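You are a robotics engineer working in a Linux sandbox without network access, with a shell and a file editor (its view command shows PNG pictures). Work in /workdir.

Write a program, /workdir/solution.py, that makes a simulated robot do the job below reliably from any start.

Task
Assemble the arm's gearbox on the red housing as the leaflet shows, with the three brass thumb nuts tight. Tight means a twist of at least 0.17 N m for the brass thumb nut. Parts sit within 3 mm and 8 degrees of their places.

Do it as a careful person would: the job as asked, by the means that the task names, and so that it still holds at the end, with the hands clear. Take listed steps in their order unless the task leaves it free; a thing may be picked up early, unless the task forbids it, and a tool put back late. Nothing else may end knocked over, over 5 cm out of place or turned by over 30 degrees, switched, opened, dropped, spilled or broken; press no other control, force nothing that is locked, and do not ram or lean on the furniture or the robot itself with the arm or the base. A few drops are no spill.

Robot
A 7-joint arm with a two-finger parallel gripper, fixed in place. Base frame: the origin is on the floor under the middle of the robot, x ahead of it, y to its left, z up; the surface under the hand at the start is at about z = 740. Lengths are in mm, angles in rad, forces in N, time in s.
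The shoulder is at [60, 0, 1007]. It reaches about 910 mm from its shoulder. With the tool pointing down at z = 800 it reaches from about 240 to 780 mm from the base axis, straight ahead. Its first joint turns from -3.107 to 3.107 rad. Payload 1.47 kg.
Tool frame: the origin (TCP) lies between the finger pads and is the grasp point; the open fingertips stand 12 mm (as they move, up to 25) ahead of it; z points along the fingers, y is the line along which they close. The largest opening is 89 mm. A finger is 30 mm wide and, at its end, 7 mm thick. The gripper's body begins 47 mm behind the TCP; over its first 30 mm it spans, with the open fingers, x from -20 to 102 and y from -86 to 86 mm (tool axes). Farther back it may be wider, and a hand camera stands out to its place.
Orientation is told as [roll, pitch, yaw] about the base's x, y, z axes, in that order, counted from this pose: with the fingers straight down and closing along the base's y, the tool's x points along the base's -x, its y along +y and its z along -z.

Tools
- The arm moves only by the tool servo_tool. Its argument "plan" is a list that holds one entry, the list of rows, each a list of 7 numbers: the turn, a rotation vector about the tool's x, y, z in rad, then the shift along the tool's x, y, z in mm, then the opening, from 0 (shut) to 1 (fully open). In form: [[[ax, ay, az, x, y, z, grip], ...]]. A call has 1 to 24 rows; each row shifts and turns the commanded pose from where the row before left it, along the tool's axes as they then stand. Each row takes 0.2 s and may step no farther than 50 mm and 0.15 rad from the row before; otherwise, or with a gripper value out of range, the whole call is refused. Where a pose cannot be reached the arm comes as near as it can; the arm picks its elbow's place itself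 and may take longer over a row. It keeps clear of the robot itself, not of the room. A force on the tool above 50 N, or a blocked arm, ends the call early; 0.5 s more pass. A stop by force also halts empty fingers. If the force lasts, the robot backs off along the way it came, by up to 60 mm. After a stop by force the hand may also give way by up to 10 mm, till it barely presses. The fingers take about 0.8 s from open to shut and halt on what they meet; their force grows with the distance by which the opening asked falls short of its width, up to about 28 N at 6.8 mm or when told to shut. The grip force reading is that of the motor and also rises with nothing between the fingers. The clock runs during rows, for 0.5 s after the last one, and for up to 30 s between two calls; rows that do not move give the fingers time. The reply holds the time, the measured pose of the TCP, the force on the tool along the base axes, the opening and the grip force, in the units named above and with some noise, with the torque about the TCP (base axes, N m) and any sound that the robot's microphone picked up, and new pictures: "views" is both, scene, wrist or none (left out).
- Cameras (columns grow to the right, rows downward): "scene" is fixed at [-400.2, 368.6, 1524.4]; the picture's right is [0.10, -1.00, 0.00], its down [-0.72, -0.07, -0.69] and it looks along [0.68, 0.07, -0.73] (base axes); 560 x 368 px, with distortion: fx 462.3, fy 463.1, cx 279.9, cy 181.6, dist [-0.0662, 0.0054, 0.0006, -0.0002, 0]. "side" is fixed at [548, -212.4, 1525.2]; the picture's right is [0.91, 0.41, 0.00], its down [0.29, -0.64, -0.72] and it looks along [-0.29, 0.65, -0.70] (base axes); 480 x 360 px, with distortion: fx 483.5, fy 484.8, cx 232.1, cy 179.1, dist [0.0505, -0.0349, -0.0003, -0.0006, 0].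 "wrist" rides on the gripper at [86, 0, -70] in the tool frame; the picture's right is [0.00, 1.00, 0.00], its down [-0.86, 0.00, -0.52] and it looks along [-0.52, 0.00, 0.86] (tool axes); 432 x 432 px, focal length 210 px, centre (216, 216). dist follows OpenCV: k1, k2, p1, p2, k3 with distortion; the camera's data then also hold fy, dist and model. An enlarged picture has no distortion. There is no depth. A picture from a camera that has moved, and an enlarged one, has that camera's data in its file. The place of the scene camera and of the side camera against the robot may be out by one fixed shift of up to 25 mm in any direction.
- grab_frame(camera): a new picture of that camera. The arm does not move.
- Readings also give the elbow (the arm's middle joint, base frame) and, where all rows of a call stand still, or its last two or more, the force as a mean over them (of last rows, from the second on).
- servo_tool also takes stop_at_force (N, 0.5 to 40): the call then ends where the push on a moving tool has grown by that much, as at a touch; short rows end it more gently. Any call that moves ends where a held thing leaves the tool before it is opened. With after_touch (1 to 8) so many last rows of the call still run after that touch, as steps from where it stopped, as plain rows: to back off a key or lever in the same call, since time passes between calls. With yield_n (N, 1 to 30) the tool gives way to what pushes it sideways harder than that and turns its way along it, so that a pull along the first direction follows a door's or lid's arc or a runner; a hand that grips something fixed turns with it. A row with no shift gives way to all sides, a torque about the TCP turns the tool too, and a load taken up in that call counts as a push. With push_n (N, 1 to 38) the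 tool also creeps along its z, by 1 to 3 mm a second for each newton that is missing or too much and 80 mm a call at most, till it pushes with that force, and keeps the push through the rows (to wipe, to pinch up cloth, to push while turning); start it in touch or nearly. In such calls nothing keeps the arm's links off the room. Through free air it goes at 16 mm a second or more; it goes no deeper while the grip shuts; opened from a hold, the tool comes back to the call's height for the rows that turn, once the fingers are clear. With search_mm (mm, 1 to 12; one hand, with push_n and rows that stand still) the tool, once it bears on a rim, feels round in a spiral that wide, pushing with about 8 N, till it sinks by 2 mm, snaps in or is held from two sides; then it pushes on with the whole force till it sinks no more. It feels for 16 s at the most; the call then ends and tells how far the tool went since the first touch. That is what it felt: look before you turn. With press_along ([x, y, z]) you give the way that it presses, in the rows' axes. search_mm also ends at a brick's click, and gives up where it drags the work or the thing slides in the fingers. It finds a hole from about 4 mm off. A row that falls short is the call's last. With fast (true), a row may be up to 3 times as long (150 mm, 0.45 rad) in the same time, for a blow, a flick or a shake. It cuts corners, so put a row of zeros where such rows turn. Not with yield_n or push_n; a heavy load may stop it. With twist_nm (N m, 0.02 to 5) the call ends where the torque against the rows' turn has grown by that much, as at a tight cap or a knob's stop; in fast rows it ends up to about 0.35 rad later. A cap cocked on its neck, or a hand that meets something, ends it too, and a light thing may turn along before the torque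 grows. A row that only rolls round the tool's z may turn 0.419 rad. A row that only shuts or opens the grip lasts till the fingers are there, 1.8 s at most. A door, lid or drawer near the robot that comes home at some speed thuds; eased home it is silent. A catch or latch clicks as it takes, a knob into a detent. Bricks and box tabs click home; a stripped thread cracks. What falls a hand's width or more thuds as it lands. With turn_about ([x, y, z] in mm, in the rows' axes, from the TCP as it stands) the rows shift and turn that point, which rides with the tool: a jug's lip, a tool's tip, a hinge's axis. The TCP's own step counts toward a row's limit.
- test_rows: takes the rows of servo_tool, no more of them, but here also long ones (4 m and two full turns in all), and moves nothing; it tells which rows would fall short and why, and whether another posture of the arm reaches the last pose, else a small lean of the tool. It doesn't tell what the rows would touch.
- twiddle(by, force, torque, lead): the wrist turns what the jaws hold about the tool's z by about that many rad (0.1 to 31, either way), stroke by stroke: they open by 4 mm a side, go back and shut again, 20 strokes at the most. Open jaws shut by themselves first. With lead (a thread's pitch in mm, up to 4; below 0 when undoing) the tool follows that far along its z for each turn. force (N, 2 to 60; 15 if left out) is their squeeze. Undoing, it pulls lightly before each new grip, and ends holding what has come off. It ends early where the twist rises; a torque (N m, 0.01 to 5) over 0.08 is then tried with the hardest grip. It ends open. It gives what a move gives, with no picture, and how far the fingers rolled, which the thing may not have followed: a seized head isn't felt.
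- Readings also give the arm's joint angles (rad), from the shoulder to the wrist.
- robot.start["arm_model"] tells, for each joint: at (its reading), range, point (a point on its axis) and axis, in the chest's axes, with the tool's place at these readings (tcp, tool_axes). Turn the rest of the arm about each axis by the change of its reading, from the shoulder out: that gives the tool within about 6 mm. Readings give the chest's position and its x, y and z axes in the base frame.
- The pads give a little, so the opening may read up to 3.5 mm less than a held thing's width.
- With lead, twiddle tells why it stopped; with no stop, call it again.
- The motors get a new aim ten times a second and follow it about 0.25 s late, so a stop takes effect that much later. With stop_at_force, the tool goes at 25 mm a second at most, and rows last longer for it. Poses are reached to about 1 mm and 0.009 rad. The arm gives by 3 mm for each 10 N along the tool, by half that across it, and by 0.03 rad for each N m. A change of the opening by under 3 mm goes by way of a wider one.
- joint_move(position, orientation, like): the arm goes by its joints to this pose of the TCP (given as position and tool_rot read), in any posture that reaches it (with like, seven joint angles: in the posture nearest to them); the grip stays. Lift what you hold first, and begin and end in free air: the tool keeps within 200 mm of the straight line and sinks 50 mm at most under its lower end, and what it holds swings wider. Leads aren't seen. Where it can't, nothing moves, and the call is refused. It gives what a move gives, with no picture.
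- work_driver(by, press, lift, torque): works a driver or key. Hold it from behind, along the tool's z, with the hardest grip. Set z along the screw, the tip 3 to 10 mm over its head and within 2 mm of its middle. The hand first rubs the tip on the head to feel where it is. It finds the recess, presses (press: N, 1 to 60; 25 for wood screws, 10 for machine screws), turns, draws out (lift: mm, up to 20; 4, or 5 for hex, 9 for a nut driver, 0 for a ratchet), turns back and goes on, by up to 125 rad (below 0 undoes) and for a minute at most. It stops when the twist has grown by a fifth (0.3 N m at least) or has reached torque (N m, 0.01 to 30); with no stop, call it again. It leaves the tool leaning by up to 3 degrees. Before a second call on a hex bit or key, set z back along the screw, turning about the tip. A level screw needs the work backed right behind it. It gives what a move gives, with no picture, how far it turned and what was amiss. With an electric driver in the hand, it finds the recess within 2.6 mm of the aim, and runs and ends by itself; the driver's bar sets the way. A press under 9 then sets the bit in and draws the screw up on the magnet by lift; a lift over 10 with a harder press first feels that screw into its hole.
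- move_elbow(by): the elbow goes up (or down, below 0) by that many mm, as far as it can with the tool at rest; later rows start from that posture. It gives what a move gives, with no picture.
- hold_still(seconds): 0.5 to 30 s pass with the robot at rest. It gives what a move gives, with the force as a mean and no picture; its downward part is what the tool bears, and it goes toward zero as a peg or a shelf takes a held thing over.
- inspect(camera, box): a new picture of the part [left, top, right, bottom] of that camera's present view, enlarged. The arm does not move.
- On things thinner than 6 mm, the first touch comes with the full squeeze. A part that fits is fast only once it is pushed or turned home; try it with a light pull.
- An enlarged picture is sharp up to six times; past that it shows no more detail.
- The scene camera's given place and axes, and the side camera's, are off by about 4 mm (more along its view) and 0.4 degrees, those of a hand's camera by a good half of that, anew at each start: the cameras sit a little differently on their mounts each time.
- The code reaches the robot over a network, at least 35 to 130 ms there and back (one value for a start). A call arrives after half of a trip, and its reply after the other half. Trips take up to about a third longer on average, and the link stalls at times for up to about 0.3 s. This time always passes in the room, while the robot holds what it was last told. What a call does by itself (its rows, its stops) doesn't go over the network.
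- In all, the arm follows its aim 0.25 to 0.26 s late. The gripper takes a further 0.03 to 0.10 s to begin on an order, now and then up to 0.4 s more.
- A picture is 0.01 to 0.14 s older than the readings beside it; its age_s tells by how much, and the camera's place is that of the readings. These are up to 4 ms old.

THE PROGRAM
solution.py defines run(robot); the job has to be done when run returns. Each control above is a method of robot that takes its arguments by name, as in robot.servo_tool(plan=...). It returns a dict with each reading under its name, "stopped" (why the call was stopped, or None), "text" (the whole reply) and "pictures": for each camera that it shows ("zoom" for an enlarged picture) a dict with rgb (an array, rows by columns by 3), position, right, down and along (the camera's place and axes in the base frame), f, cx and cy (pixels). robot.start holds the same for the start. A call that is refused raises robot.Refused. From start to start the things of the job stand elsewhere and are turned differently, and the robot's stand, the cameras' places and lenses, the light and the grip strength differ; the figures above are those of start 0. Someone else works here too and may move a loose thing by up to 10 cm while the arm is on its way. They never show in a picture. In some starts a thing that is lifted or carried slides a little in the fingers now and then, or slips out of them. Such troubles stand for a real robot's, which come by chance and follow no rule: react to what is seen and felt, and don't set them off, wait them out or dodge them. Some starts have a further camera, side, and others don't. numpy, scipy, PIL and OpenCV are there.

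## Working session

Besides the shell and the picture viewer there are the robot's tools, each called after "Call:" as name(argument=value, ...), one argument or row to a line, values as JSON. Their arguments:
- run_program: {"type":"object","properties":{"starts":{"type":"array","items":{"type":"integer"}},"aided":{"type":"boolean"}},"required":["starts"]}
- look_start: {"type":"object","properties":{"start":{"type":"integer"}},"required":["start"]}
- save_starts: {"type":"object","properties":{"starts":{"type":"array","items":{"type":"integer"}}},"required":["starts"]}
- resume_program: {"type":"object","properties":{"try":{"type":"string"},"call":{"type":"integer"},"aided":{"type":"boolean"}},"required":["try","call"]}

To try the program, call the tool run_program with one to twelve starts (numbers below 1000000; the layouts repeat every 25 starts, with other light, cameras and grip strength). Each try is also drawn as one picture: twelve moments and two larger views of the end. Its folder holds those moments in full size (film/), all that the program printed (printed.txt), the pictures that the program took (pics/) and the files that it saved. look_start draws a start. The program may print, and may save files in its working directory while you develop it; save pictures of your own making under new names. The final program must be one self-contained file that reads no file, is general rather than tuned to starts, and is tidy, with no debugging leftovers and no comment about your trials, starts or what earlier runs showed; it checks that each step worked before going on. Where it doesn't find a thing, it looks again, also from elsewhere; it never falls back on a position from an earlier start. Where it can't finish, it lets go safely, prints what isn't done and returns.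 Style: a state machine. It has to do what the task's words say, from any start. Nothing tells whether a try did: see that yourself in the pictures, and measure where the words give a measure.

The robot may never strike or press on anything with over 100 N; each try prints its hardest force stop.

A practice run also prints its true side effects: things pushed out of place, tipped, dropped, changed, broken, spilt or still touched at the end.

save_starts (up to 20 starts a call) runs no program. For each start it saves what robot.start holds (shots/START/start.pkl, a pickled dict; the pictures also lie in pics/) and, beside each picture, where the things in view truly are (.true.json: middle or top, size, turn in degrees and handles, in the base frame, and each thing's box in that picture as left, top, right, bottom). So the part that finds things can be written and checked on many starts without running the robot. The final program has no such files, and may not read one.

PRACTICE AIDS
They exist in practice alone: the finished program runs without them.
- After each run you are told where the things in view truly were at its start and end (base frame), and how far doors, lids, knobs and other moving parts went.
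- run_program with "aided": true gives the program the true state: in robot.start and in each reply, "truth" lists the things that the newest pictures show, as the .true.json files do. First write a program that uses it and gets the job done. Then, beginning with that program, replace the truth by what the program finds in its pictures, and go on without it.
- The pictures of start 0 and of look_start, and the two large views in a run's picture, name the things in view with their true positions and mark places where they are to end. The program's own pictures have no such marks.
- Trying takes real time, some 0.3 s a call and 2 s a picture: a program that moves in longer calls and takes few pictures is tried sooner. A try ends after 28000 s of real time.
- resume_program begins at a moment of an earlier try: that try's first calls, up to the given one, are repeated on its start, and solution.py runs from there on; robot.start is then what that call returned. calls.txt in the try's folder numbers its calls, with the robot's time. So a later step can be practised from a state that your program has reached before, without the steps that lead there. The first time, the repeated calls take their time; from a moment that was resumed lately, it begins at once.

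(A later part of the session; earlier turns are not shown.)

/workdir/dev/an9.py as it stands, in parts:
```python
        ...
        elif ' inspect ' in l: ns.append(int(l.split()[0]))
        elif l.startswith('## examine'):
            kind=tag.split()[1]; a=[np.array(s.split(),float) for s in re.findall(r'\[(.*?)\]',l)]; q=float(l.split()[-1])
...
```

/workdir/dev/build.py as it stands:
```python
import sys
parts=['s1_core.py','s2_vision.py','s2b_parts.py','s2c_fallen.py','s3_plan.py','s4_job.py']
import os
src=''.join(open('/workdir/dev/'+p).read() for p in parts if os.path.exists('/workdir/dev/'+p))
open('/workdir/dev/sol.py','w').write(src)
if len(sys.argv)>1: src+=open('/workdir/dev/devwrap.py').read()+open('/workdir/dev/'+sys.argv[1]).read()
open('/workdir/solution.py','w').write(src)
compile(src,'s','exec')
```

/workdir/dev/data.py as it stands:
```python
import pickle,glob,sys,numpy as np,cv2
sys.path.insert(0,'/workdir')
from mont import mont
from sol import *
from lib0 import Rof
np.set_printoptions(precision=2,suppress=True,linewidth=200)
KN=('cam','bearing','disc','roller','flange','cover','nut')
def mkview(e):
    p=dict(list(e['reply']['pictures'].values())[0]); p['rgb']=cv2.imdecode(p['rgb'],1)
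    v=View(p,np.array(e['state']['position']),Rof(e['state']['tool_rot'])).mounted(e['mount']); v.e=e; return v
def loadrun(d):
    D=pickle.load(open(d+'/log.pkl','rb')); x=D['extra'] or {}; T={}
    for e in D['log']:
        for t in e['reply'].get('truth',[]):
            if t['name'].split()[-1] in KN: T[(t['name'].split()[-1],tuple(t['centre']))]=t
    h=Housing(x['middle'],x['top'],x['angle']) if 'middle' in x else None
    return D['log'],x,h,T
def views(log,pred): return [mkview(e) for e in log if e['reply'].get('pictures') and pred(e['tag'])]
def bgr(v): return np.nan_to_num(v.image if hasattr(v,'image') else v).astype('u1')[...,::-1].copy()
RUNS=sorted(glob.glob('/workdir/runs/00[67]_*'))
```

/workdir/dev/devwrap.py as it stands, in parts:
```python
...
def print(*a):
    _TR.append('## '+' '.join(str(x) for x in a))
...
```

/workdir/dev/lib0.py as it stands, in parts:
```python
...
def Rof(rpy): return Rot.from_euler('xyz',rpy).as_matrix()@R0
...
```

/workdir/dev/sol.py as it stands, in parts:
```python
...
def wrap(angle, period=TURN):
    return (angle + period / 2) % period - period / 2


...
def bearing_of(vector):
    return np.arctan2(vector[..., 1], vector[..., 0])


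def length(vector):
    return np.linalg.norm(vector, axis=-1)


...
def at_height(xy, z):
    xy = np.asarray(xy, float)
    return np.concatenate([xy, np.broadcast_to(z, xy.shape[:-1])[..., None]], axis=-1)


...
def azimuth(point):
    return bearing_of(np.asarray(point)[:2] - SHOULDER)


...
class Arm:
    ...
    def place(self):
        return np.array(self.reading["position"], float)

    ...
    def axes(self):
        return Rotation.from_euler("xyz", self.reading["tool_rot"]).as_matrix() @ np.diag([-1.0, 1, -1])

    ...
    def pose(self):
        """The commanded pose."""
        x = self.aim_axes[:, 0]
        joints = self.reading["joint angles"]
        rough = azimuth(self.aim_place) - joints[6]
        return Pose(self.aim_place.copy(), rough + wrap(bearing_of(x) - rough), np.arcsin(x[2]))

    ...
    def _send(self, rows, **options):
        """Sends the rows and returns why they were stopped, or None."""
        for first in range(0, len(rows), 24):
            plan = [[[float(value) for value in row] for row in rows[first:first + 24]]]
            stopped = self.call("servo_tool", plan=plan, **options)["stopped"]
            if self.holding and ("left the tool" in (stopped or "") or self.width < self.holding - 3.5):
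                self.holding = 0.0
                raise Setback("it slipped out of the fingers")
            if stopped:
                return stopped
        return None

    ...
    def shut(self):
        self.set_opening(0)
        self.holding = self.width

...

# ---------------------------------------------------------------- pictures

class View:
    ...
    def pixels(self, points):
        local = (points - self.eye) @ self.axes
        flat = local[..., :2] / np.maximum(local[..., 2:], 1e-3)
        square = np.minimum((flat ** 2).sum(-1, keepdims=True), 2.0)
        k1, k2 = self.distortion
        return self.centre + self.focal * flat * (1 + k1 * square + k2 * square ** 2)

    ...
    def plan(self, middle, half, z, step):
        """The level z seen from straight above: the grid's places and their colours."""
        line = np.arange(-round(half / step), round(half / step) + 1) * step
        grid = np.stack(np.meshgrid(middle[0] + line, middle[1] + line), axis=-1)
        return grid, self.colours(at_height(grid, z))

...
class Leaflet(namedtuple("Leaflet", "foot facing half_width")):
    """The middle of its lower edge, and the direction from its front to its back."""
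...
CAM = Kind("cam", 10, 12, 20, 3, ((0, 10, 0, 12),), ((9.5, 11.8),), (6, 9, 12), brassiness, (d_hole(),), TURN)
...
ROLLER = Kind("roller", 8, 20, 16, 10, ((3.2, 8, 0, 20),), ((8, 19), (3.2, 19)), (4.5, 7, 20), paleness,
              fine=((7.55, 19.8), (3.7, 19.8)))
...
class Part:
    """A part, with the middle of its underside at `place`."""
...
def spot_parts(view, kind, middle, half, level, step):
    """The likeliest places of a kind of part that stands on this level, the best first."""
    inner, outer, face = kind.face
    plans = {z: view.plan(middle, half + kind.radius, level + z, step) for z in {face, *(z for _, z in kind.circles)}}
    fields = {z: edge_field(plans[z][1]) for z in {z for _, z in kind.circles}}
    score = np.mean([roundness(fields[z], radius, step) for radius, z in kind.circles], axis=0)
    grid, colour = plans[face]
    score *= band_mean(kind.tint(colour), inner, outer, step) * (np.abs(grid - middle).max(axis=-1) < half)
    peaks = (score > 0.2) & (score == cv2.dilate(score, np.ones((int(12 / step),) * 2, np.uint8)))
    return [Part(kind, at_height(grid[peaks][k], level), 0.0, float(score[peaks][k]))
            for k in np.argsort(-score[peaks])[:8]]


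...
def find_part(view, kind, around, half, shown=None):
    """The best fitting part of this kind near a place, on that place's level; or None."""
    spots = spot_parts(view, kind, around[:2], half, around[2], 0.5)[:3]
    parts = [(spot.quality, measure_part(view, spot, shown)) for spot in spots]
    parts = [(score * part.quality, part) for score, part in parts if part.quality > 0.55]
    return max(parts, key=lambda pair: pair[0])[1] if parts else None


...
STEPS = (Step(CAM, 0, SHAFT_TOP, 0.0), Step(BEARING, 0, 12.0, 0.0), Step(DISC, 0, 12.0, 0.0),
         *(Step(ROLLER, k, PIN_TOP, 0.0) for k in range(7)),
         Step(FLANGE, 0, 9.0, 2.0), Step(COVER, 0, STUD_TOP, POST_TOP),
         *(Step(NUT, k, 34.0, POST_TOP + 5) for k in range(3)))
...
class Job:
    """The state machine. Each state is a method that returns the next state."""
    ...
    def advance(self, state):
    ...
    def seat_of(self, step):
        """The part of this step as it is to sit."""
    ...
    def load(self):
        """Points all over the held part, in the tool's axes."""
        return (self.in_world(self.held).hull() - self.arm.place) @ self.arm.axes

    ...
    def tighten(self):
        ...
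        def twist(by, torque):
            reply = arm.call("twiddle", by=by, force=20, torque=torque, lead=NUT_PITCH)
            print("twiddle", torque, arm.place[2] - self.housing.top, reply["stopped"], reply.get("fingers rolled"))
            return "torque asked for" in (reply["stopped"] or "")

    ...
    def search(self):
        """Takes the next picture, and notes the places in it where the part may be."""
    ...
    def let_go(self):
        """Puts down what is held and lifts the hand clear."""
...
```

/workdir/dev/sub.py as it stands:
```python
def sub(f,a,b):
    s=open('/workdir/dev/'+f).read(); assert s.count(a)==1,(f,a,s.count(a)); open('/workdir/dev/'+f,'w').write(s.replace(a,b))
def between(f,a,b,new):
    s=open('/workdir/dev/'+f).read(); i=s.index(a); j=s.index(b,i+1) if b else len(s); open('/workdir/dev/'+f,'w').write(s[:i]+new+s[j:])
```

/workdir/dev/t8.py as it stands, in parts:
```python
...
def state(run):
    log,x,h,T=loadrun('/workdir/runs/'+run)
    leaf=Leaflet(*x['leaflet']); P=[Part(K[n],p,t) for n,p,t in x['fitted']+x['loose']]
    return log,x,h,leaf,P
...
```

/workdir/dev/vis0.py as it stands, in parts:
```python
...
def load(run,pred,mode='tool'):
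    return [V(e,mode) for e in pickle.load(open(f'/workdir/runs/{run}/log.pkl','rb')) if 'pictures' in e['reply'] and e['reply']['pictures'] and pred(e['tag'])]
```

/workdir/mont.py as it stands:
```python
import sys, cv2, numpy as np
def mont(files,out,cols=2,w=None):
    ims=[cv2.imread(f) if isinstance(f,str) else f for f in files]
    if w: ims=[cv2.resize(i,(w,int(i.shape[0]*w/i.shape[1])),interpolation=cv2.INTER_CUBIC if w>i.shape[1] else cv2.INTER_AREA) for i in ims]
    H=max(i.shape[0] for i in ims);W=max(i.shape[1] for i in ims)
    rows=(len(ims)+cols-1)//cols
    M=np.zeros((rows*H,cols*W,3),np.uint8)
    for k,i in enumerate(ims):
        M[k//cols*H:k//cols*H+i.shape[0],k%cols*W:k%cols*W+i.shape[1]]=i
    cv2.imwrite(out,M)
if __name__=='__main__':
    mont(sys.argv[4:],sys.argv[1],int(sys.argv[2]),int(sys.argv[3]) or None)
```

```bash
cd /workdir/dev; python3 - <<'E'
from sub import *
sub('s2b_parts.py','np.abs(grid - middle).max(axis=-1)','np.abs(grid - middle[:2]).max(axis=-1)')
sub('s2b_parts.py','spot_parts(view, kind, around[:2], half','spot_parts(view, kind, around, half')
E
cat > smoke.py <<'E'
# runs every state on a kinematic mock robot with logged pictures, to catch exceptions
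from data import *
import sol, traceback, builtins
sol.print=lambda *a: None
log,x,h,T=loadrun('/workdir/runs/017_start82')
class Mock:
    class Refused(Exception): pass
    def __init__(s): s.start=dict(log[0]['state']); s.p=np.array(s.start['position'],float); s.R=Rof(s.start['tool_rot']); s.w=89; s.obj=16; s.head=wrap(bearing_of(s.R[:,0])-azimuth(s.p))
    def reply(s,stopped=None):
        s.head+=wrap(bearing_of(s.R[:,0])-azimuth(s.p)-s.head)
        return dict(position=list(s.p),tool_rot=list(Rotation.from_matrix(s.R@np.diag([-1.,1,-1])).as_euler('xyz')),grip_width=s.w,wrist_force=[0,0,0],stopped=stopped,text='',**{'joint angles':[0,0,0,0,0,1,-s.head]})
    def servo_tool(s,plan,**o):
        assert 1<=len(plan[0])<=24
        for r in plan[0]:
            assert length(np.array(r[:3]))<=.15 and length(np.array(r[3:6]))<=50 and 0<=r[6]<=1,r
            s.p=s.p+s.R@r[3:6]; s.R=s.R@Rotation.from_rotvec(r[:3]).as_matrix(); s.w=max(89*r[6],s.obj if r[6]==0 else 0); s.reply()
        return s.reply()
    def hold_still(s,**o): return s.reply()
    def twiddle(s,**o): return s.reply('torque asked for')
m=Mock(); j=Job(m); j.housing=h; j.leaflet=Leaflet(*x['leaflet']); j.outward=x['outward']; j.flat=x['flat']; j.mount=x['mount']
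P=[e for e in log if e['reply'].get('pictures')]
def snap(target=None,half=None):
    name=cur.__name__; E=[e for e in P if e['tag'].startswith(name) and (not j.part or j.part.kind.name in e['tag'])] or P
    return mkview(min(E,key=lambda e:length(np.array(e['state']['position'])-m.p)))
j.snap=snap
def go(state,n=1):
    global cur
    for _ in range(n):
        cur=state
        if j.part: m.obj=j.part.kind.waist
        try: state=j.advance(state)
        except GiveUp as e: print(cur.__name__,'GiveUp',e); return
        print(cur.__name__+('!' if state==j.recover else ''),end=' ')
        if state is None: break
    print('->',state and state.__name__); return state
go(j.survey,14)
j.part=[p for p in j.loose if p.kind is ROLLER][0]; go(j.begin_search,5)
j.doubts=[Part(ROLLER,j.part.place+[0,0,8],0,1.0,(1.,0,0))]; j.loose=[p for p in j.loose if p is not j.part and p.kind is not ROLLER]; j.lookouts=[]; go(j.search,6)
m.obj=16; j.arm.shut(); j.failures=[j.set_down]*2; go(j.recover,3)
j.fitted=[Part(CAM,at_height(h.middle,h.top))]*3; j.todo=list(STEPS[-1:]); j.part=j.seat_of(j.step); go(j.take_up,6)
j.arm.shut(); j.let_go(); go(j.park); go(j.make_room)
E
python3 build.py d5.py; time OMP_NUM_THREADS=1 python3 smoke.py
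```

```text
survey choose locate grip carry check_hold insert release check_height check_turn choose locate grip carry -> check_hold
begin_search! recover set_down choose locate -> grip
search weigh_doubts take_up grip set_down begin_search -> search
recover put_down begin_search -> search
take_up take_hold_of_nut tighten release check_height! recover -> begin_search
park -> None
make_room GiveUp the hand cannot get at the nut
real	0m23.358s
user	0m21.058s
sys	0m2.205s
```

```bash
cd /workdir/dev; sed -i 's/^j.part=\[p for p in j.loose if p.kind is ROLLER\]\[0\]; go(j.begin_search,5)/j.arm.set_opening(40); j.part=[p for p in j.loose if p.kind is ROLLER][0]; go(j.begin_search,5)/' smoke.py; OMP_NUM_THREADS=1 python3 smoke.py
```

```text
survey choose locate grip carry check_hold insert release check_height check_turn choose locate grip carry -> check_hold
begin_search search examine search examine -> search
search weigh_doubts take_up grip set_down begin_search -> search
recover put_down begin_search -> search
take_up take_hold_of_nut tighten release check_height! recover -> begin_search
park -> None
make_room GiveUp the hand cannot get at the nut
```

Call:
run_program(
  starts=[84,85,86,100,101,102,103,104],
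  aided=true,
)

```text
start 84: the program ran to its end; ended at 1326 s after 588 calls; force stops 0; side effects: none; picture: runs/019_start84/film.png
truly, at the start (base frame, mm): brass cam middle [297.0, 501.0, 746.0], turned -157.0 degrees; ball bearing middle [231.0, 690.0, 746.0], turned 157.0 degrees; lobed disc middle [468.0, 292.0, 749.0], turned 146.0 degrees; roller middle [142.0, 479.0, 750.0], turned -123.0 degrees; roller middle [233.0, 535.0, 750.0], turned -150.0 degrees; roller middle [485.0, 603.0, 750.0], turned -158.0 degrees; roller middle [398.0, 341.0, 750.0], turned -46.0 degrees; roller middle [324.0, 423.0, 750.0], turned -179.0 degrees; roller middle [88.0, 561.0, 750.0], turned -170.0 degrees; roller middle [344.0, 325.0, 750.0], turned -12.0 degrees; output flange middle [508.0, 167.0, 764.0], turned 41.0 degrees; spoked cover middle [547.0, 427.0, 748.0], turned -110.0 degrees; brass thumb nut middle [395.0, 652.0, 747.0], turned -72.0 degrees; brass thumb nut middle [313.0, 788.0, 747.0], turned -98.0 degrees; brass thumb nut middle [415.0, 596.0, 747.0], turned 80.0 degrees
truly, at the end (base frame, mm): brass cam middle [411.0, 477.0, 804.0], turned -46.0 degrees; ball bearing middle [410.0, 477.0, 804.0], turned 64.0 degrees; lobed disc middle [410.0, 476.0, 807.0], turned 78.0 degrees; roller middle [142.0, 479.0, 750.0], turned -123.0 degrees; roller middle [233.0, 535.0, 750.0], turned -150.0 degrees; roller middle [433.0, 519.0, 808.0], turned 117.0 degrees; roller middle [442.0, 447.0, 808.0], turned 9.0 degrees; roller middle [365.0, 494.0, 808.0], turned 43.0 degrees; roller middle [88.0, 561.0, 750.0], turned -170.0 degrees; roller middle [344.0, 325.0, 750.0], turned -12.0 degrees; output flange middle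 [409.0, 479.0, 824.0], turned 77.0 degrees; spoked cover middle [414.0, 485.0, 829.0], turned -44.0 degrees; brass thumb nut middle [395.0, 652.0, 747.0], turned -72.0 degrees; brass thumb nut middle [313.0, 788.0, 747.0], turned -98.0 degrees; brass thumb nut middle [452.0, 523.0, 839.0], turned 77.0 degrees
truly, parts that move: teal mailer left inner wall turns from 90 (shut) to 0 (open) degrees: -0 at the start, -0 to -0 on the way, -0 at the end
|carry bearing: drop bearing:t0.0,z6,d125 |carry bearing: drop bearing:t0.0,z63,d62 |grip bearing: the fingers met some bearing:t0.0,z63,d62 |carry roller: drop roller:t0.0,z67,d46 |carry roller: drop roller:t1.6,z66,d57 |grip roller: the fingers met somet roller:t1.6,z66,d57 |grip roller: the fingers met somet roller:t1.5,z67,d57 |grip roller: the fingers met somet roller:t1.6,z66,d57 |grip roller: the fingers met somet roller:t1.6,z66,d57 |grip roller: the fingers met somet roller:t1.6,z66,d58 |grip roller: the fingers met somet roller:t1.5,z66,d57 roller:t1.6,z8,d120 |grip roller: the fingers did not c roller:t1.5,z8,d101 roller:t1.6,z8,d133 roller:t0.0,z10,d135 |carry flange: drop flange:t0.0,z24,d131 |carry nut: drop nut:t0.0,z7,d102 |carry nut: drop nut:t0.0,z7,d97

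start 85: the program ran to its end; ended at 719 s after 371 calls; force stops 0; side effects: none; picture: runs/019_start85/film.png
truly, at the start (base frame, mm): brass cam middle [265.0, 201.0, 746.0], turned -57.0 degrees; ball bearing middle [584.0, 136.0, 746.0], turned 57.0 degrees; lobed disc middle [405.0, 240.0, 749.0], turned -168.0 degrees; roller middle [525.0, 306.0, 750.0], turned 59.0 degrees; roller middle [319.0, 287.0, 750.0], turned 122.0 degrees; roller middle [577.0, 376.0, 750.0], turned -7.0 degrees; roller middle [448.0, 484.0, 750.0], turned 106.0 degrees; roller middle [595.0, 329.0, 750.0], turned -145.0 degrees; roller middle [463.0, 322.0, 750.0], turned -77.0 degrees; roller middle [348.0, 108.0, 750.0], turned -35.0 degrees; output flange middle [420.0, -30.0, 764.0], turned 3.0 degrees; spoked cover middle [543.0, -176.0, 748.0], turned 35.0 degrees; brass thumb nut middle [365.0, 422.0, 747.0], turned -138.0 degrees; brass thumb nut middle [291.0, 371.0, 747.0], turned -77.0 degrees; brass thumb nut middle [340.0, 348.0, 747.0], turned 35.0 degrees
truly, at the end (base frame, mm): 
truly, parts that move: teal mailer left inner wall turns from 90 (shut) to 0 (open) degrees: -0 at the start, -0 to -0 on the way, -0 at the end
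|carry bearing: drop bearing:t0.0,z6,d146 |carry roller: drop roller:t1.6,z66,d62 roller:t0.0,z10,d132 |carry roller: drop roller:t0.0,z10,d96 |carry roller: drop roller:t0.0,z67,d67 |carry roller: drop roller:t0.0,z10,d121 |carry cover: drop cover:t0.0,z8,d136

start 86: the program ran to its end; ended at 1463 s after 614 calls; force stops 0; side effects: none; picture: runs/019_start86/film.png
truly, at the start (base frame, mm): brass cam middle [496.0, 190.0, 746.0], turned 97.0 degrees; ball bearing middle [542.0, 107.0, 746.0], turned -87.0 degrees; lobed disc middle [309.0, -79.0, 749.0], turned -77.0 degrees; roller middle [464.0, 135.0, 750.0], turned 100.0 degrees; roller middle [321.0, 147.0, 750.0], turned 30.0 degrees; roller middle [539.0, 151.0, 750.0], turned -69.0 degrees; roller middle [368.0, 128.0, 750.0], turned -44.0 degrees; roller middle [307.0, 235.0, 750.0], turned -146.0 degrees; roller middle [230.0, 255.0, 750.0], turned 13.0 degrees; roller middle [488.0, 272.0, 750.0], turned 78.0 degrees; output flange middle [289.0, -269.0, 764.0], turned -30.0 degrees; spoked cover middle [473.0, -126.0, 748.0], turned -110.0 degrees; brass thumb nut middle [450.0, 181.0, 747.0], turned -41.0 degrees; brass thumb nut middle [351.0, 18.0, 747.0], turned -46.0 degrees; brass thumb nut middle [574.0, 248.0, 747.0], turned -54.0 degrees; teal mailer left inner wall middle [339.0, -336.0, 741.0], turned to -0.0 degrees (shut 90.0, open 0.0)
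truly, at the end (base frame, mm): 
truly, parts that move: teal mailer left inner wall turns from 90 (shut) to 0 (open) degrees: -0 at the start, -0 to -0 on the way, -0 at the end
## Not done, as a step failed again and again: cover, nut
|carry roller: drop roller:t1.6,z8,d103 roller:t0.0,z10,d155 |carry roller: drop roller:t0.0,z10,d92 |carry roller: drop roller:t1.5,z8,d176 roller:t0.0,z10,d151 |carry roller: drop roller:t1.5,z8,d99 |set_down roller: the hand ended 41 mm  |set_down roller: the hand ended 46 mm  |begin_search roller: the hand ended 65 mm  roller:t1.5,z9,d141 roller:t0.0,z10,d151 |carry cover: drop cover:t0.8,z44,d97 cover:t0.8,z44,d97 cover:t0.8,z44,d97 cover:t0.8,z44,d97 cover:t0.8,z44,d97 cover:t0.8,z43,d97 cover:t0.8,z44,d97 cover:t0.8,z43,d97 cover:t0.8,z44,d97 cover:t0.8,z44,d97

start 100: the program ran to its end; ended at 506 s after 240 calls; force stops 0; side effects: none; picture: runs/019_start100/film.png
truly, at the start (base frame, mm): brass cam middle [407.0, 456.0, 746.0], turned 179.0 degrees; ball bearing middle [218.0, 809.0, 746.0], turned -153.0 degrees; lobed disc middle [201.0, 387.0, 749.0], turned -58.0 degrees; roller middle [285.0, 325.0, 750.0], turned 87.0 degrees; roller middle [110.0, 562.0, 750.0], turned -140.0 degrees; roller middle [2.0, 534.0, 750.0], turned 69.0 degrees; roller middle [107.0, 491.0, 750.0], turned 129.0 degrees; roller middle [96.0, 388.0, 750.0], turned 36.0 degrees; roller middle [196.0, 662.0, 750.0], turned -154.0 degrees; roller middle [26.0, 596.0, 750.0], turned -93.0 degrees; output flange middle [337.0, 199.0, 764.0], turned -99.0 degrees; spoked cover middle [561.0, 309.0, 748.0], turned 66.0 degrees; brass thumb nut middle [287.0, 572.0, 747.0], turned 126.0 degrees; brass thumb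 nut middle [128.0, 652.0, 747.0], turned -21.0 degrees; brass thumb nut middle [188.0, 595.0, 747.0], turned 5.0 degrees; folded club t-shirt middle [-194.0, 743.0, 771.0], turned -44.0 degrees
truly, at the end (base frame, mm): brass cam middle [319.0, 442.0, 749.0], turned 44.0 degrees; ball bearing middle [218.0, 809.0, 746.0], turned -153.0 degrees; lobed disc middle [201.0, 387.0, 749.0], turned -58.0 degrees; roller middle [285.0, 325.0, 750.0], turned 87.0 degrees; roller middle [110.0, 562.0, 750.0], turned -140.0 degrees; roller middle [2.0, 534.0, 750.0], turned 69.0 degrees; roller middle [107.0, 491.0, 750.0], turned 129.0 degrees; roller middle [96.0, 388.0, 750.0], turned 36.0 degrees; roller middle [196.0, 662.0, 750.0], turned -154.0 degrees; roller middle [26.0, 596.0, 750.0], turned -93.0 degrees; output flange middle [337.0, 199.0, 764.0], turned -99.0 degrees; spoked cover middle [561.0, 309.0, 748.0], turned 66.0 degrees; brass thumb nut middle [287.0, 572.0, 747.0], turned 126.0 degrees; brass thumb nut middle [128.0, 652.0, 747.0], turned -21.0 degrees; brass thumb nut middle [188.0, 595.0, 747.0], turned 5.0 degrees; folded club t-shirt middle [-194.0, 743.0, 771.0], turned -44.0 degrees
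truly, parts that move: teal mailer left inner wall turns from 90 (shut) to 0 (open) degrees: -0 at the start, -0 to -0 on the way, -0 at the end; teal mailer left lid wing turns from 90 (shut) to 0 (open) degrees: 0 at the start, 0 to 0 on the way, 0 at the end; teal mailer tuck flap turns from 90 (shut) to 0 (open) degrees: -0 at the start, -0 to -0 on the way, -0 at the end
## Not done, as the cam was not found: cam, bearing, disc, roller, roller, roller, flange,
|carry cam: drop cam:t0.0,z6,d105 |carry cam: drop cam:t0.0,z6,d137 |carry cam: drop

start 101: the program ran to its end; ended at 379 s after 176 calls; force stops 0; side effects: none; picture: runs/019_start101/film.png
truly, at the start (base frame, mm): brass cam middle [527.0, 94.0, 746.0], turned -106.0 degrees; ball bearing middle [503.0, 168.0, 746.0], turned -97.0 degrees; lobed disc middle [534.0, -128.0, 749.0], turned 85.0 degrees; roller middle [480.0, 216.0, 750.0], turned 68.0 degrees; roller middle [685.0, 28.0, 750.0], turned 34.0 degrees; roller middle [402.0, -41.0, 750.0], turned 155.0 degrees; roller middle [652.0, 66.0, 750.0], turned 161.0 degrees; roller middle [630.0, 255.0, 750.0], turned 97.0 degrees; roller middle [510.0, 55.0, 750.0], turned -101.0 degrees; roller middle [710.0, 90.0, 750.0], turned -151.0 degrees; output flange middle [434.0, -233.0, 764.0], turned 166.0 degrees; spoked cover middle [683.0, -171.0, 748.0], turned -176.0 degrees; brass thumb nut middle [496.0, -10.0, 747.0], turned 11.0 degrees; brass thumb nut middle [571.0, 275.0, 747.0], turned 18.0 degrees; brass thumb nut middle [604.0, 209.0, 747.0], turned 76.0 degrees; teal mailer left inner wall middle [489.0, -386.0, 741.0], turned to -0.0 degrees (shut 90.0, open 0.0)
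truly, at the end (base frame, mm): brass cam middle [511.0, 366.0, 748.0], turned -90.0 degrees; ball bearing middle [503.0, 168.0, 746.0], turned -97.0 degrees; lobed disc middle [534.0, -128.0, 749.0], turned 85.0 degrees; roller middle [480.0, 216.0, 750.0], turned 68.0 degrees; roller middle [685.0, 28.0, 750.0], turned 34.0 degrees; roller middle [402.0, -41.0, 750.0], turned 155.0 degrees; roller middle [652.0, 66.0, 750.0], turned 161.0 degrees; roller middle [630.0, 255.0, 750.0], turned 97.0 degrees; roller middle [510.0, 55.0, 750.0], turned -101.0 degrees; roller middle [710.0, 90.0, 750.0], turned -151.0 degrees; output flange middle [434.0, -233.0, 764.0], turned 166.0 degrees; spoked cover middle [683.0, -171.0, 748.0], turned -176.0 degrees; brass thumb nut middle [496.0, -10.0, 747.0], turned 11.0 degrees; brass thumb nut middle [571.0, 275.0, 747.0], turned 18.0 degrees; brass thumb nut middle [604.0, 209.0, 747.0], turned 76.0 degrees; teal mailer left inner wall middle [489.0, -386.0, 741.0], turned to -0.0 degrees (shut 90.0, open 0.0)
truly, parts that move: teal mailer left inner wall turns from 90 (shut) to 0 (open) degrees: -0 at the start, -0 to -0 on the way, -0 at the end; teal mailer left front ear turns from 90 (shut) to 0 (open) degrees: -0 at the start, -0 to -0 on the way, -0 at the end
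## Not done, as the cam was not found: cam, bearing, disc, roller, roller, roller, flange,
|carry cam: drop

start 102: the program ran to its end; ended at 636 s after 262 calls; force stops 0; side effects: gear bearing on the floor; picture: runs/019_start102/film.png
truly, at the start (base frame, mm): brass cam middle [180.0, 380.0, 746.0], turned 99.0 degrees; ball bearing middle [40.0, 539.0, 746.0], turned 149.0 degrees; lobed disc middle [312.0, 364.0, 749.0], turned 123.0 degrees; roller middle [103.0, 643.0, 750.0], turned -66.0 degrees; roller middle [258.0, 420.0, 750.0], turned 139.0 degrees; roller middle [119.0, 561.0, 750.0], turned -103.0 degrees; roller middle [218.0, 681.0, 750.0], turned 42.0 degrees; roller middle [89.0, 745.0, 750.0], turned 74.0 degrees; roller middle [-34.0, 625.0, 750.0], turned -73.0 degrees; roller middle [136.0, 494.0, 750.0], turned -150.0 degrees; output flange middle [364.0, 203.0, 764.0], turned 110.0 degrees; spoked cover middle [517.0, 413.0, 748.0], turned 132.0 degrees; brass thumb nut middle [227.0, 455.0, 747.0], turned -165.0 degrees; brass thumb nut middle [450.0, 491.0, 747.0], turned -15.0 degrees; brass thumb nut middle [181.0, 770.0, 747.0], turned 105.0 degrees; teal mailer left inner wall middle [513.0, 179.0, 741.0], turned to -0.0 degrees (shut 90.0, open 0.0)
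truly, at the end (base frame, mm): brass cam middle [305.0, 513.0, 804.0], turned -45.0 degrees; ball bearing middle [-4.0, 243.0, 15.0], turned 164.0 degrees; lobed disc middle [312.0, 364.0, 749.0], turned 123.0 degrees; roller middle [103.0, 643.0, 750.0], turned -66.0 degrees; roller middle [258.0, 420.0, 750.0], turned 139.0 degrees; roller middle [119.0, 561.0, 750.0], turned -103.0 degrees; roller middle [218.0, 681.0, 750.0], turned 42.0 degrees; roller middle [89.0, 745.0, 750.0], turned 74.0 degrees; roller middle [-34.0, 625.0, 750.0], turned -73.0 degrees; roller middle [136.0, 494.0, 750.0], turned -150.0 degrees; output flange middle [364.0, 203.0, 764.0], turned 110.0 degrees; spoked cover middle [517.0, 413.0, 748.0], turned 132.0 degrees; brass thumb nut middle [227.0, 455.0, 747.0], turned -165.0 degrees; brass thumb nut middle [450.0, 491.0, 747.0], turned -15.0 degrees; brass thumb nut middle [181.0, 770.0, 747.0], turned 105.0 degrees; teal mailer left inner wall middle [513.0, 179.0, 741.0], turned to -0.0 degrees (shut 90.0, open 0.0)
truly, parts that move: teal mailer left inner wall turns from 90 (shut) to 0 (open) degrees: -0 at the start, -0 to -0 on the way, -0 at the end
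## Not done, as the bearing was not found: bearing, disc, roller, roller, roller, flange, 
|carry bearing: drop

start 103: the program ran to its end; ended at 1179 s after 587 calls; force stops 0; side effects: none; picture: runs/019_start103/film.png
truly, at the start (base frame, mm): brass cam middle [140.0, 685.0, 746.0], turned 9.0 degrees; ball bearing middle [194.0, 344.0, 746.0], turned 117.0 degrees; lobed disc middle [347.0, 307.0, 749.0], turned -42.0 degrees; roller middle [271.0, 343.0, 750.0], turned -166.0 degrees; roller middle [257.0, 623.0, 750.0], turned -145.0 degrees; roller middle [202.0, 529.0, 750.0], turned 151.0 degrees; roller middle [425.0, 431.0, 750.0], turned 115.0 degrees; roller middle [107.0, 597.0, 750.0], turned -107.0 degrees; roller middle [369.0, 689.0, 750.0], turned -1.0 degrees; roller middle [122.0, 528.0, 750.0], turned 29.0 degrees; output flange middle [452.0, 141.0, 764.0], turned -134.0 degrees; spoked cover middle [519.0, 353.0, 748.0], turned 143.0 degrees; brass thumb nut middle [262.0, 686.0, 747.0], turned 117.0 degrees; brass thumb nut middle [23.0, 626.0, 747.0], turned 40.0 degrees; brass thumb nut middle [173.0, 786.0, 747.0], turned -46.0 degrees; teal mailer left inner wall middle [548.0, 143.0, 741.0], turned to -0.0 degrees (shut 90.0, open 0.0)
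truly, at the end (base frame, mm): brass cam middle [340.0, 477.0, 804.0], turned -48.0 degrees; ball bearing middle [340.0, 477.0, 804.0], turned 26.0 degrees; lobed disc middle [339.0, 477.0, 807.0], turned 16.0 degrees; roller middle [271.0, 343.0, 750.0], turned -166.0 degrees; roller middle [362.0, 518.0, 808.0], turned 48.0 degrees; roller middle [295.0, 495.0, 808.0], turned -161.0 degrees; roller middle [370.0, 447.0, 808.0], turned -108.0 degrees; roller middle [107.0, 597.0, 750.0], turned -107.0 degrees; roller middle [369.0, 689.0, 750.0], turned -1.0 degrees; roller middle [122.0, 528.0, 750.0], turned 29.0 degrees; output flange middle [338.0, 479.0, 824.0], turned -105.0 degrees; spoked cover middle [340.0, 471.0, 829.0], turned -165.0 degrees; brass thumb nut middle [381.0, 523.0, 839.0], turned 11.0 degrees; brass thumb nut middle [23.0, 626.0, 747.0], turned 40.0 degrees; brass thumb nut middle [173.0, 786.0, 747.0], turned -46.0 degrees; teal mailer left inner wall middle [548.0, 143.0, 741.0], turned to -0.0 degrees (shut 90.0, open 0.0)
truly, parts that move: teal mailer left inner wall turns from 90 (shut) to 0 (open) degrees: -0 at the start, -0 to -0 on the way, -0 at the end
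|carry bearing: drop bearing:t0.5,z69,d19 bearing:t0.0,z6,d125 |carry roller: drop roller:t0.0,z10,d105 |carry roller: drop roller:t1.5,z8,d182 roller:t0.0,z10,d150 |carry roller: drop roller:t1.6,z8,d127 roller:t0.0,z10,d146 |carry roller: drop roller:t1.6,z9,d156 roller:t0.0,z10,d161 |carry roller: drop roller:t1.5,z8,d88 roller:t0.0,z10,d143 |carry flange: drop flange:t0.0,z24,d151 |carry nut: drop nut:t1.6,z12,d157 nut:t0.0,z7,d141 |carry nut: drop nut:t0.0,z7,d118

start 104: the program ran to its end; ended at 1408 s after 635 calls; force stops 0; side effects: gear roller on the floor; picture: runs/019_start104/film.png
truly, at the start (base frame, mm): brass cam middle [145.0, 445.0, 746.0], turned -61.0 degrees; ball bearing middle [318.0, 389.0, 746.0], turned 8.0 degrees; lobed disc middle [194.0, 297.0, 749.0], turned 100.0 degrees; roller middle [348.0, 330.0, 750.0], turned 19.0 degrees; roller middle [111.0, 569.0, 750.0], turned -145.0 degrees; roller middle [102.0, 484.0, 750.0], turned 145.0 degrees; roller middle [283.0, 615.0, 750.0], turned -93.0 degrees; roller middle [175.0, 476.0, 750.0], turned -142.0 degrees; roller middle [229.0, 757.0, 750.0], turned -173.0 degrees; roller middle [90.0, 436.0, 750.0], turned -152.0 degrees; output flange middle [468.0, 269.0, 764.0], turned 140.0 degrees; spoked cover middle [434.0, 453.0, 748.0], turned -94.0 degrees; brass thumb nut middle [91.0, 655.0, 747.0], turned 37.0 degrees; brass thumb nut middle [226.0, 556.0, 747.0], turned 137.0 degrees; brass thumb nut middle [319.0, 553.0, 747.0], turned -65.0 degrees; leaflet middle [466.0, 739.0, 873.0], turned -39.0 degrees
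truly, at the end (base frame, mm): brass cam middle [270.0, 477.0, 804.0], turned -36.0 degrees; ball bearing middle [269.0, 477.0, 804.0], turned 115.0 degrees; lobed disc middle [269.0, 478.0, 807.0], turned 134.0 degrees; roller middle [300.0, 447.0, 808.0], turned 16.0 degrees; roller middle [111.0, 569.0, 750.0], turned -145.0 degrees; roller middle [102.0, 484.0, 750.0], turned 145.0 degrees; roller middle [204.0, 614.0, 750.0], turned -162.0 degrees; roller middle [43.0, 355.0, 8.0], turned 150.0 degrees; roller middle [229.0, 757.0, 750.0], turned -173.0 degrees; roller middle [90.0, 436.0, 750.0], turned -152.0 degrees; output flange middle [468.0, 269.0, 764.0], turned 140.0 degrees; spoked cover middle [434.0, 453.0, 748.0], turned -94.0 degrees; brass thumb nut middle [91.0, 655.0, 747.0], turned 37.0 degrees; brass thumb nut middle [226.0, 556.0, 747.0], turned 137.0 degrees; brass thumb nut middle [319.0, 553.0, 747.0], turned -65.0 degrees; teal mailer left inner wall middle [477.0, 143.0, 741.0], turned to -0.0 degrees (shut 90.0, open 0.0)
truly, parts that move: teal mailer left inner wall turns from 90 (shut) to 0 (open) degrees: -0 at the start, -0 to -0 on the way, -0 at the end
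## Not done, as the roller was not found: roller, roller, flange, cover, nut
|carry cam: drop cam:t0.0,z64,d48 |carry cam: drop cam:t0.0,z64,d38 |carry cam: drop cam:t1.6,z69,d14 |grip cam: the fingers met somethin cam:t1.6,z68,d14 |grip cam: the fingers met somethin cam:t1.6,z68,d14 cam:t0.0,z6,d150 |locate disc: moved was disc:t0.0,z9,d158 |carry roller: drop roller:t0.0,z10,d213 |carry roller: drop roller:t1.5,z8,d85 roller:t0.0,z10,d144 |carry roller: drop roller:t1.6,z8,d85 roller:t0.0,z10,d140 |carry roller: drop roller:t0.0,z10,d88 |carry roller: drop
```

```bash
cd /workdir/dev; cat > last.py <<'E'
# last.py RUN : the last drop and what followed
import sys,re,pickle,numpy as np
for run in sys.argv[1:]:
    L=open(f'/workdir/runs/{run}/trace.txt').read().split('\n'); x=pickle.load(open(f'/workdir/runs/{run}/log.pkl','rb'))['extra']
    i=max(k for k,l in enumerate(L) if l.endswith(': drop') or 'slipped out' in l)
    print(run,'housing',x['middle'].round(),'leaflet',np.round(x['leaflet'][0]),'outward',round(x['outward'],2))
    print('  ',[re.search(r'p\[.*?\]',l).group() for l in L[i-3:i] if ' p[' in l])
    print('  ',' ; '.join(re.sub(r'\.\d+ *| +',' ',' '.join(l.split(']')[:2])[11:])+' q'+l.split()[-1] for l in L[i:] if l.startswith('## examine'))[:700])
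E
python3 last.py 019_start100 019_start101 019_start102 019_start104; grep "^## " ../runs/019_start86/trace.txt | tail -9 | cut -c1-250; grep -B3 "from its aim" ../runs/019_start86/trace.txt | cut -c1-330
```

```text
019_start100 housing [267. 479.] leaflet [432. 651. 739.] outward 0.8
   ['p[316.2, 460.4, 849.9]', 'p[315.9, 460.5, 850.1]']
   [315 460 818. [323 451 803  q0.19 ; [318 440 745. [320 441 745  q0.56 ; [264 413 745. [264 412 749  q0.32 ; [263 542 745. [272 546 749  q0.13 ; [346 219 745. [342 222 750  q0.36 ; [139 263 745. [136 275 748  q0.16 ; [135 277 745. [137 275 748  q0.22 ; [ 26 384 745. [ 16 390 751  q0.17 ; [706 361 745. [702 378 750  q0.48 ; [578 512 745. [586 514. 748  q0.68 ; [357 183 745. [356 211 749  q0.33 ; [357 214 745. [357 212 750  q0.42 ; [-68 481 745. [-70 455 748  q0.07
019_start101 housing [578.   0.] leaflet [791. -31. 739.] outward -0.02
   ['p[559.5, 32.6, 870.7]', 'p[559.5, 32.5, 870.8]']
   [559 32 818 [543 45 833  q0.03 ; [342 31 745 [342 49 748  q0.22 ; [341 149 745 [339 167 748  q0.3 ; [342 -35 745 [341 -20 749  q0.17 ; [530 -46 745 [528 -48 749  q0.33 ; [ 455 -224 745 [ 439 -210 751  q0.42 ; [ 425 -212 745 [ 444 -213 751  q0.46 ; [341 286 745 [340 305 749  q0.15 ; [ 455 -246 745 [ 456 -236 751  q0.53 ; [ 341 -280 745 [ 338 -270 750  q0.14 ; [ 416 -253 745 [ 417 -249 751  q0.4
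019_start102 housing [303. 515.] leaflet [362. 676. 739.] outward 0.8
   ['p[277.3, 514.8, 869.2]', 'p[277.2, 514.8, 869.4]']
   [277 515 818 [304 512 803  q0.29 ; [355 634 745 [366 653 755  q0.16 ; [235 402 745 [257 419 749  q-0.08 ; [372 399 745 [347 390 754  q0.03 ; [225 616 745 [210 615 754  q-0.09 ; [ 56 459 745 [ 46 448 756  q-0.02 ; [165 512 745 [150 506 755  q-0.14 ; [430 529 745 [436 501 754  q-0.03 ; [238 523 745 [231 496 754  q0.21 ; [173 495 745 [168 480 754  q-0.12 ; [368 505 745 [366 522 754  q0.23 ; [300 580 745 [313 582 754  q0.19 ; [252 393 745 [280 372 754  q0.23 ; [300 447 745 [294 449 755  q0.09 ; [140 378 745 [128 354 753  q0.03 ; [361 220 745 [366 199 749  q0.32 ; [-91 607 745 [-94 632 754  q0.32 ; [285 639 745 [282 649 753  q-0.17 ; [386 195 745 [359 204 750  q0.3
019_start104 housing [267. 479.] leaflet [408. 667. 740.] outward 0.78
   ['p[224.0, 494.4, 877.7]', 'p[224.1, 494.4, 878.1]']
   [223 494 822 [239 488 811  q0.37 ; [197 480 749 [199 476 748  q0.17 ; [266 544 749 [268 544 747  q0.14 ; [262. 413 749 [264 410 747  q0.23 ; [216. 496 749 [202 478 748  q0.51 ; [226 509 749 [210 518 751  q0.21 ; [333 473 749 [332 478 747  q0.42 ; [443 522 749 [465 529 750  q0.21 ; [401 514 749 [399 509 749  q0.31 ; [285 530 749 [267 543 749  q0.31 ; [241 738 749 [242 744 747  q0.45 ; [213 765 749 [230 765 754  q0.56 ; [385 478 749 [389 477 748  q0.48 ; [431 408 749 [439 410 747  q0.28 ; [-133 573 749 [-130 575 749  q0.39 ; [-70 677 749 [-69 682 748  q0.21
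## examine [454.78 -35.77 748.72] [456.17 -42.6  783.84] [ 0.29 -0.63  0.72] 1.49
## grasp None
## grasp Grasp(pose=Pose(place=array([ 356.32, -129.4 ,  769.72]), heading=np.float64(-1.6117423693724284), lean=0.0), width=24, opening=40, rest_lean=None, slanting=False)
## hover nut [-0.09 -0.88  0.  ] 0.855072463768116
## rest Pose(place=array([ 356.17, -129.16,  769.7 ]), heading=np.float64(-1.610942204764855), lean=0.0)
## search [456.17 -42.6  740.22] [] [(0.52, array([451.17, -37.6 , 748.72]))]
## examine [451.17 -37.6  748.72] [456.12 -42.76 783.85] [ 0.3  -0.62  0.72] 1.51
## grasp None
## Not done, as a step failed again and again: cover, nut
282 567.6 servo 24  p[385.4, 160.9, 829.0] r[0.0, 0.944, -2.913] F[-0.2, 0.0, 0.1] T[0.04, 0.0, 0.02] w16.1/28.7 j3=0.18 j7=2.918 
283 574.9 servo 24  p[377.1, 168.5, 836.1] r[0.005, 0.951, -0.3] F[-0.1, 0.7, 0.3] T[0.0, 0.0, 0.0] w16.1/28.2 j3=-2.583 j7=0.672 out of reach, approached as far as the arm can: row 24 (row 24: joint 1, 5 at its end (1 is at the shoulder); short by 1.0 mm and 0.052 rad)
284 576.5 servo 9  p[359.3, 194.6, 836.3] r[0.018, 0.957, -0.292] F[0.4, 0.5, 0.4] T[0.0, -0.01, 0.0] w16.1/28.0 j3=-2.555 j7=0.705 out of reach, approached as far as the arm can: row 5 (row 5: joint 1, 5 at its end (1 is at the shoulder); short by 8.0 mm and 0.0 rad)
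## roller: the hand ended 41 mm from its aim
--
==== set_down roller
## rest Pose(place=array([339.32, 194.46, 771.82]), heading=np.float64(2.967625265667721), lean=np.float64(-0.6))
286 579.2 servo 11  p[355.6, 192.7, 837.6] r[0.023, 0.953, -0.276] F[-0.1, 0.2, 1.1] T[-0.02, 0.0, 0.02] w16.1/27.5 j3=-2.55 j7=0.698 out of reach, approached as far as the arm can: row 2 (row 2: joint 1, 5 at its end (1 is at the shoulder); short by 3.0 mm and 0.052 rad)
## roller: the hand ended 46 mm from its aim
--
289 583.7 servo 1  p[352.3, 190.2, 819.2] r[0.035, 0.958, -0.274] F[-0.6, 1.0, 0.5] T[-0.02, -0.02, 0.0] w29.9/0.1 j3=-2.557 j7=0.679 mean force: [0.13, 0.05, 0.06]
==== begin_search roller
290 585.5 servo 6  p[353.6, 187.9, 947.7] r[0.035, 0.958, -0.274] F[-0.6, 0.3, 0.5] T[0.0, -0.02, -0.01] w29.9/0.0 j3=-2.45 j7=0.784 
## roller: the hand ended 65 mm from its aim
```

```bash
cd /workdir/dev; cat > v15.py <<'E'
from data import *
def strip(run,pred,n=4,skip=0):
    log,x,h,T=loadrun('/workdir/runs/'+run); E=[e for e in log if e['reply'].get('pictures') and pred(e,h)][skip:skip+n]
    ims=[cv2.resize(bgr(mkview(e)),(300,300),interpolation=cv2.INTER_AREA) for e in E]; return np.hstack(ims+[np.zeros((300,300,3),'u1')]*(n-len(ims)))
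def sees(e,p,m=.1):
    v=mkview(e); q=v.pixels(np.array(p,float))/v.image.shape[0]; return (q>m).all() and (q<1-m).all()
if __name__=='__main__':
  a=strip('019_start100',lambda e,h:e['tag']=='examine cam' and sees(e,(319,442,749),.4))
  b=strip('019_start101',lambda e,h:e['tag']=='search cam' and sees(e,(511,366,748),.02),2)
  c=strip('019_start86',lambda e,h:e['tag']=='examine cover',2)
  cv2.imwrite('/tmp/a.png',np.vstack([a,np.hstack([b,c])]))
E
python3 v15.py; cd ../runs; for f in 01[2-9]*/trace.txt; do grep -B3 "slipped out" $f | grep -v "^##" | grep "^====\|left the\|w0" | sed -E 's/r\[.*w/ w/; s/j3.*//' | tr '\n' ' ' | sed "s/^/${f:0:12} /; s/====/\n  /g" | grep servo; done | cut -c1-120
```

```text
sed: -e expression #1, char 18: unknown option to 's'
sed: -e expression #1, char 18: unknown option to 's'
sed: -e expression #1, char 18: unknown option to 's'
sed: -e expression #1, char 18: unknown option to 's'
sed: -e expression #1, char 18: unknown option to 's'
sed: -e expression #1, char 18: unknown option to 's'
sed: -e expression #1, char 18: unknown option to 's'
sed: -e expression #1, char 18: unknown option to 's'
sed: -e expression #1, char 18: unknown option to 's'
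sed: -e expression #1, char 18: unknown option to 's'
sed: -e expression #1, char 18: unknown option to 's'
sed: -e expression #1, char 18: unknown option to 's'
sed: -e expression #1, char 18: unknown option to 's'
sed: -e expression #1, char 18: unknown option to 's'
sed: -e expression #1, char 18: unknown option to 's'
sed: -e expression #1, char 18: unknown option to 's'
sed: -e expression #1, char 18: unknown option to 's'
sed: -e expression #1, char 18: unknown option to 's'
sed: -e expression #1, char 18: unknown option to 's'
sed: -e expression #1, char 18: unknown option to 's'
sed: -e expression #1, char 18: unknown option to 's'
sed: -e expression #1, char 18: unknown option to 's'
sed: -e expression #1, char 18: unknown option to 's'
sed: -e expression #1, char 18: unknown option to 's'
sed: -e expression #1, char 18: unknown option to 's'
sed: -e expression #1, char 18: unknown option to 's'
sed: -e expression #1, char 18: unknown option to 's'
sed: -e expression #1, char 18: unknown option to 's'
sed: -e expression #1, char 18: unknown option to 's'
sed: -e expression #1, char 18: unknown option to 's'
sed: -e expression #1, char 18: unknown option to 's'
```

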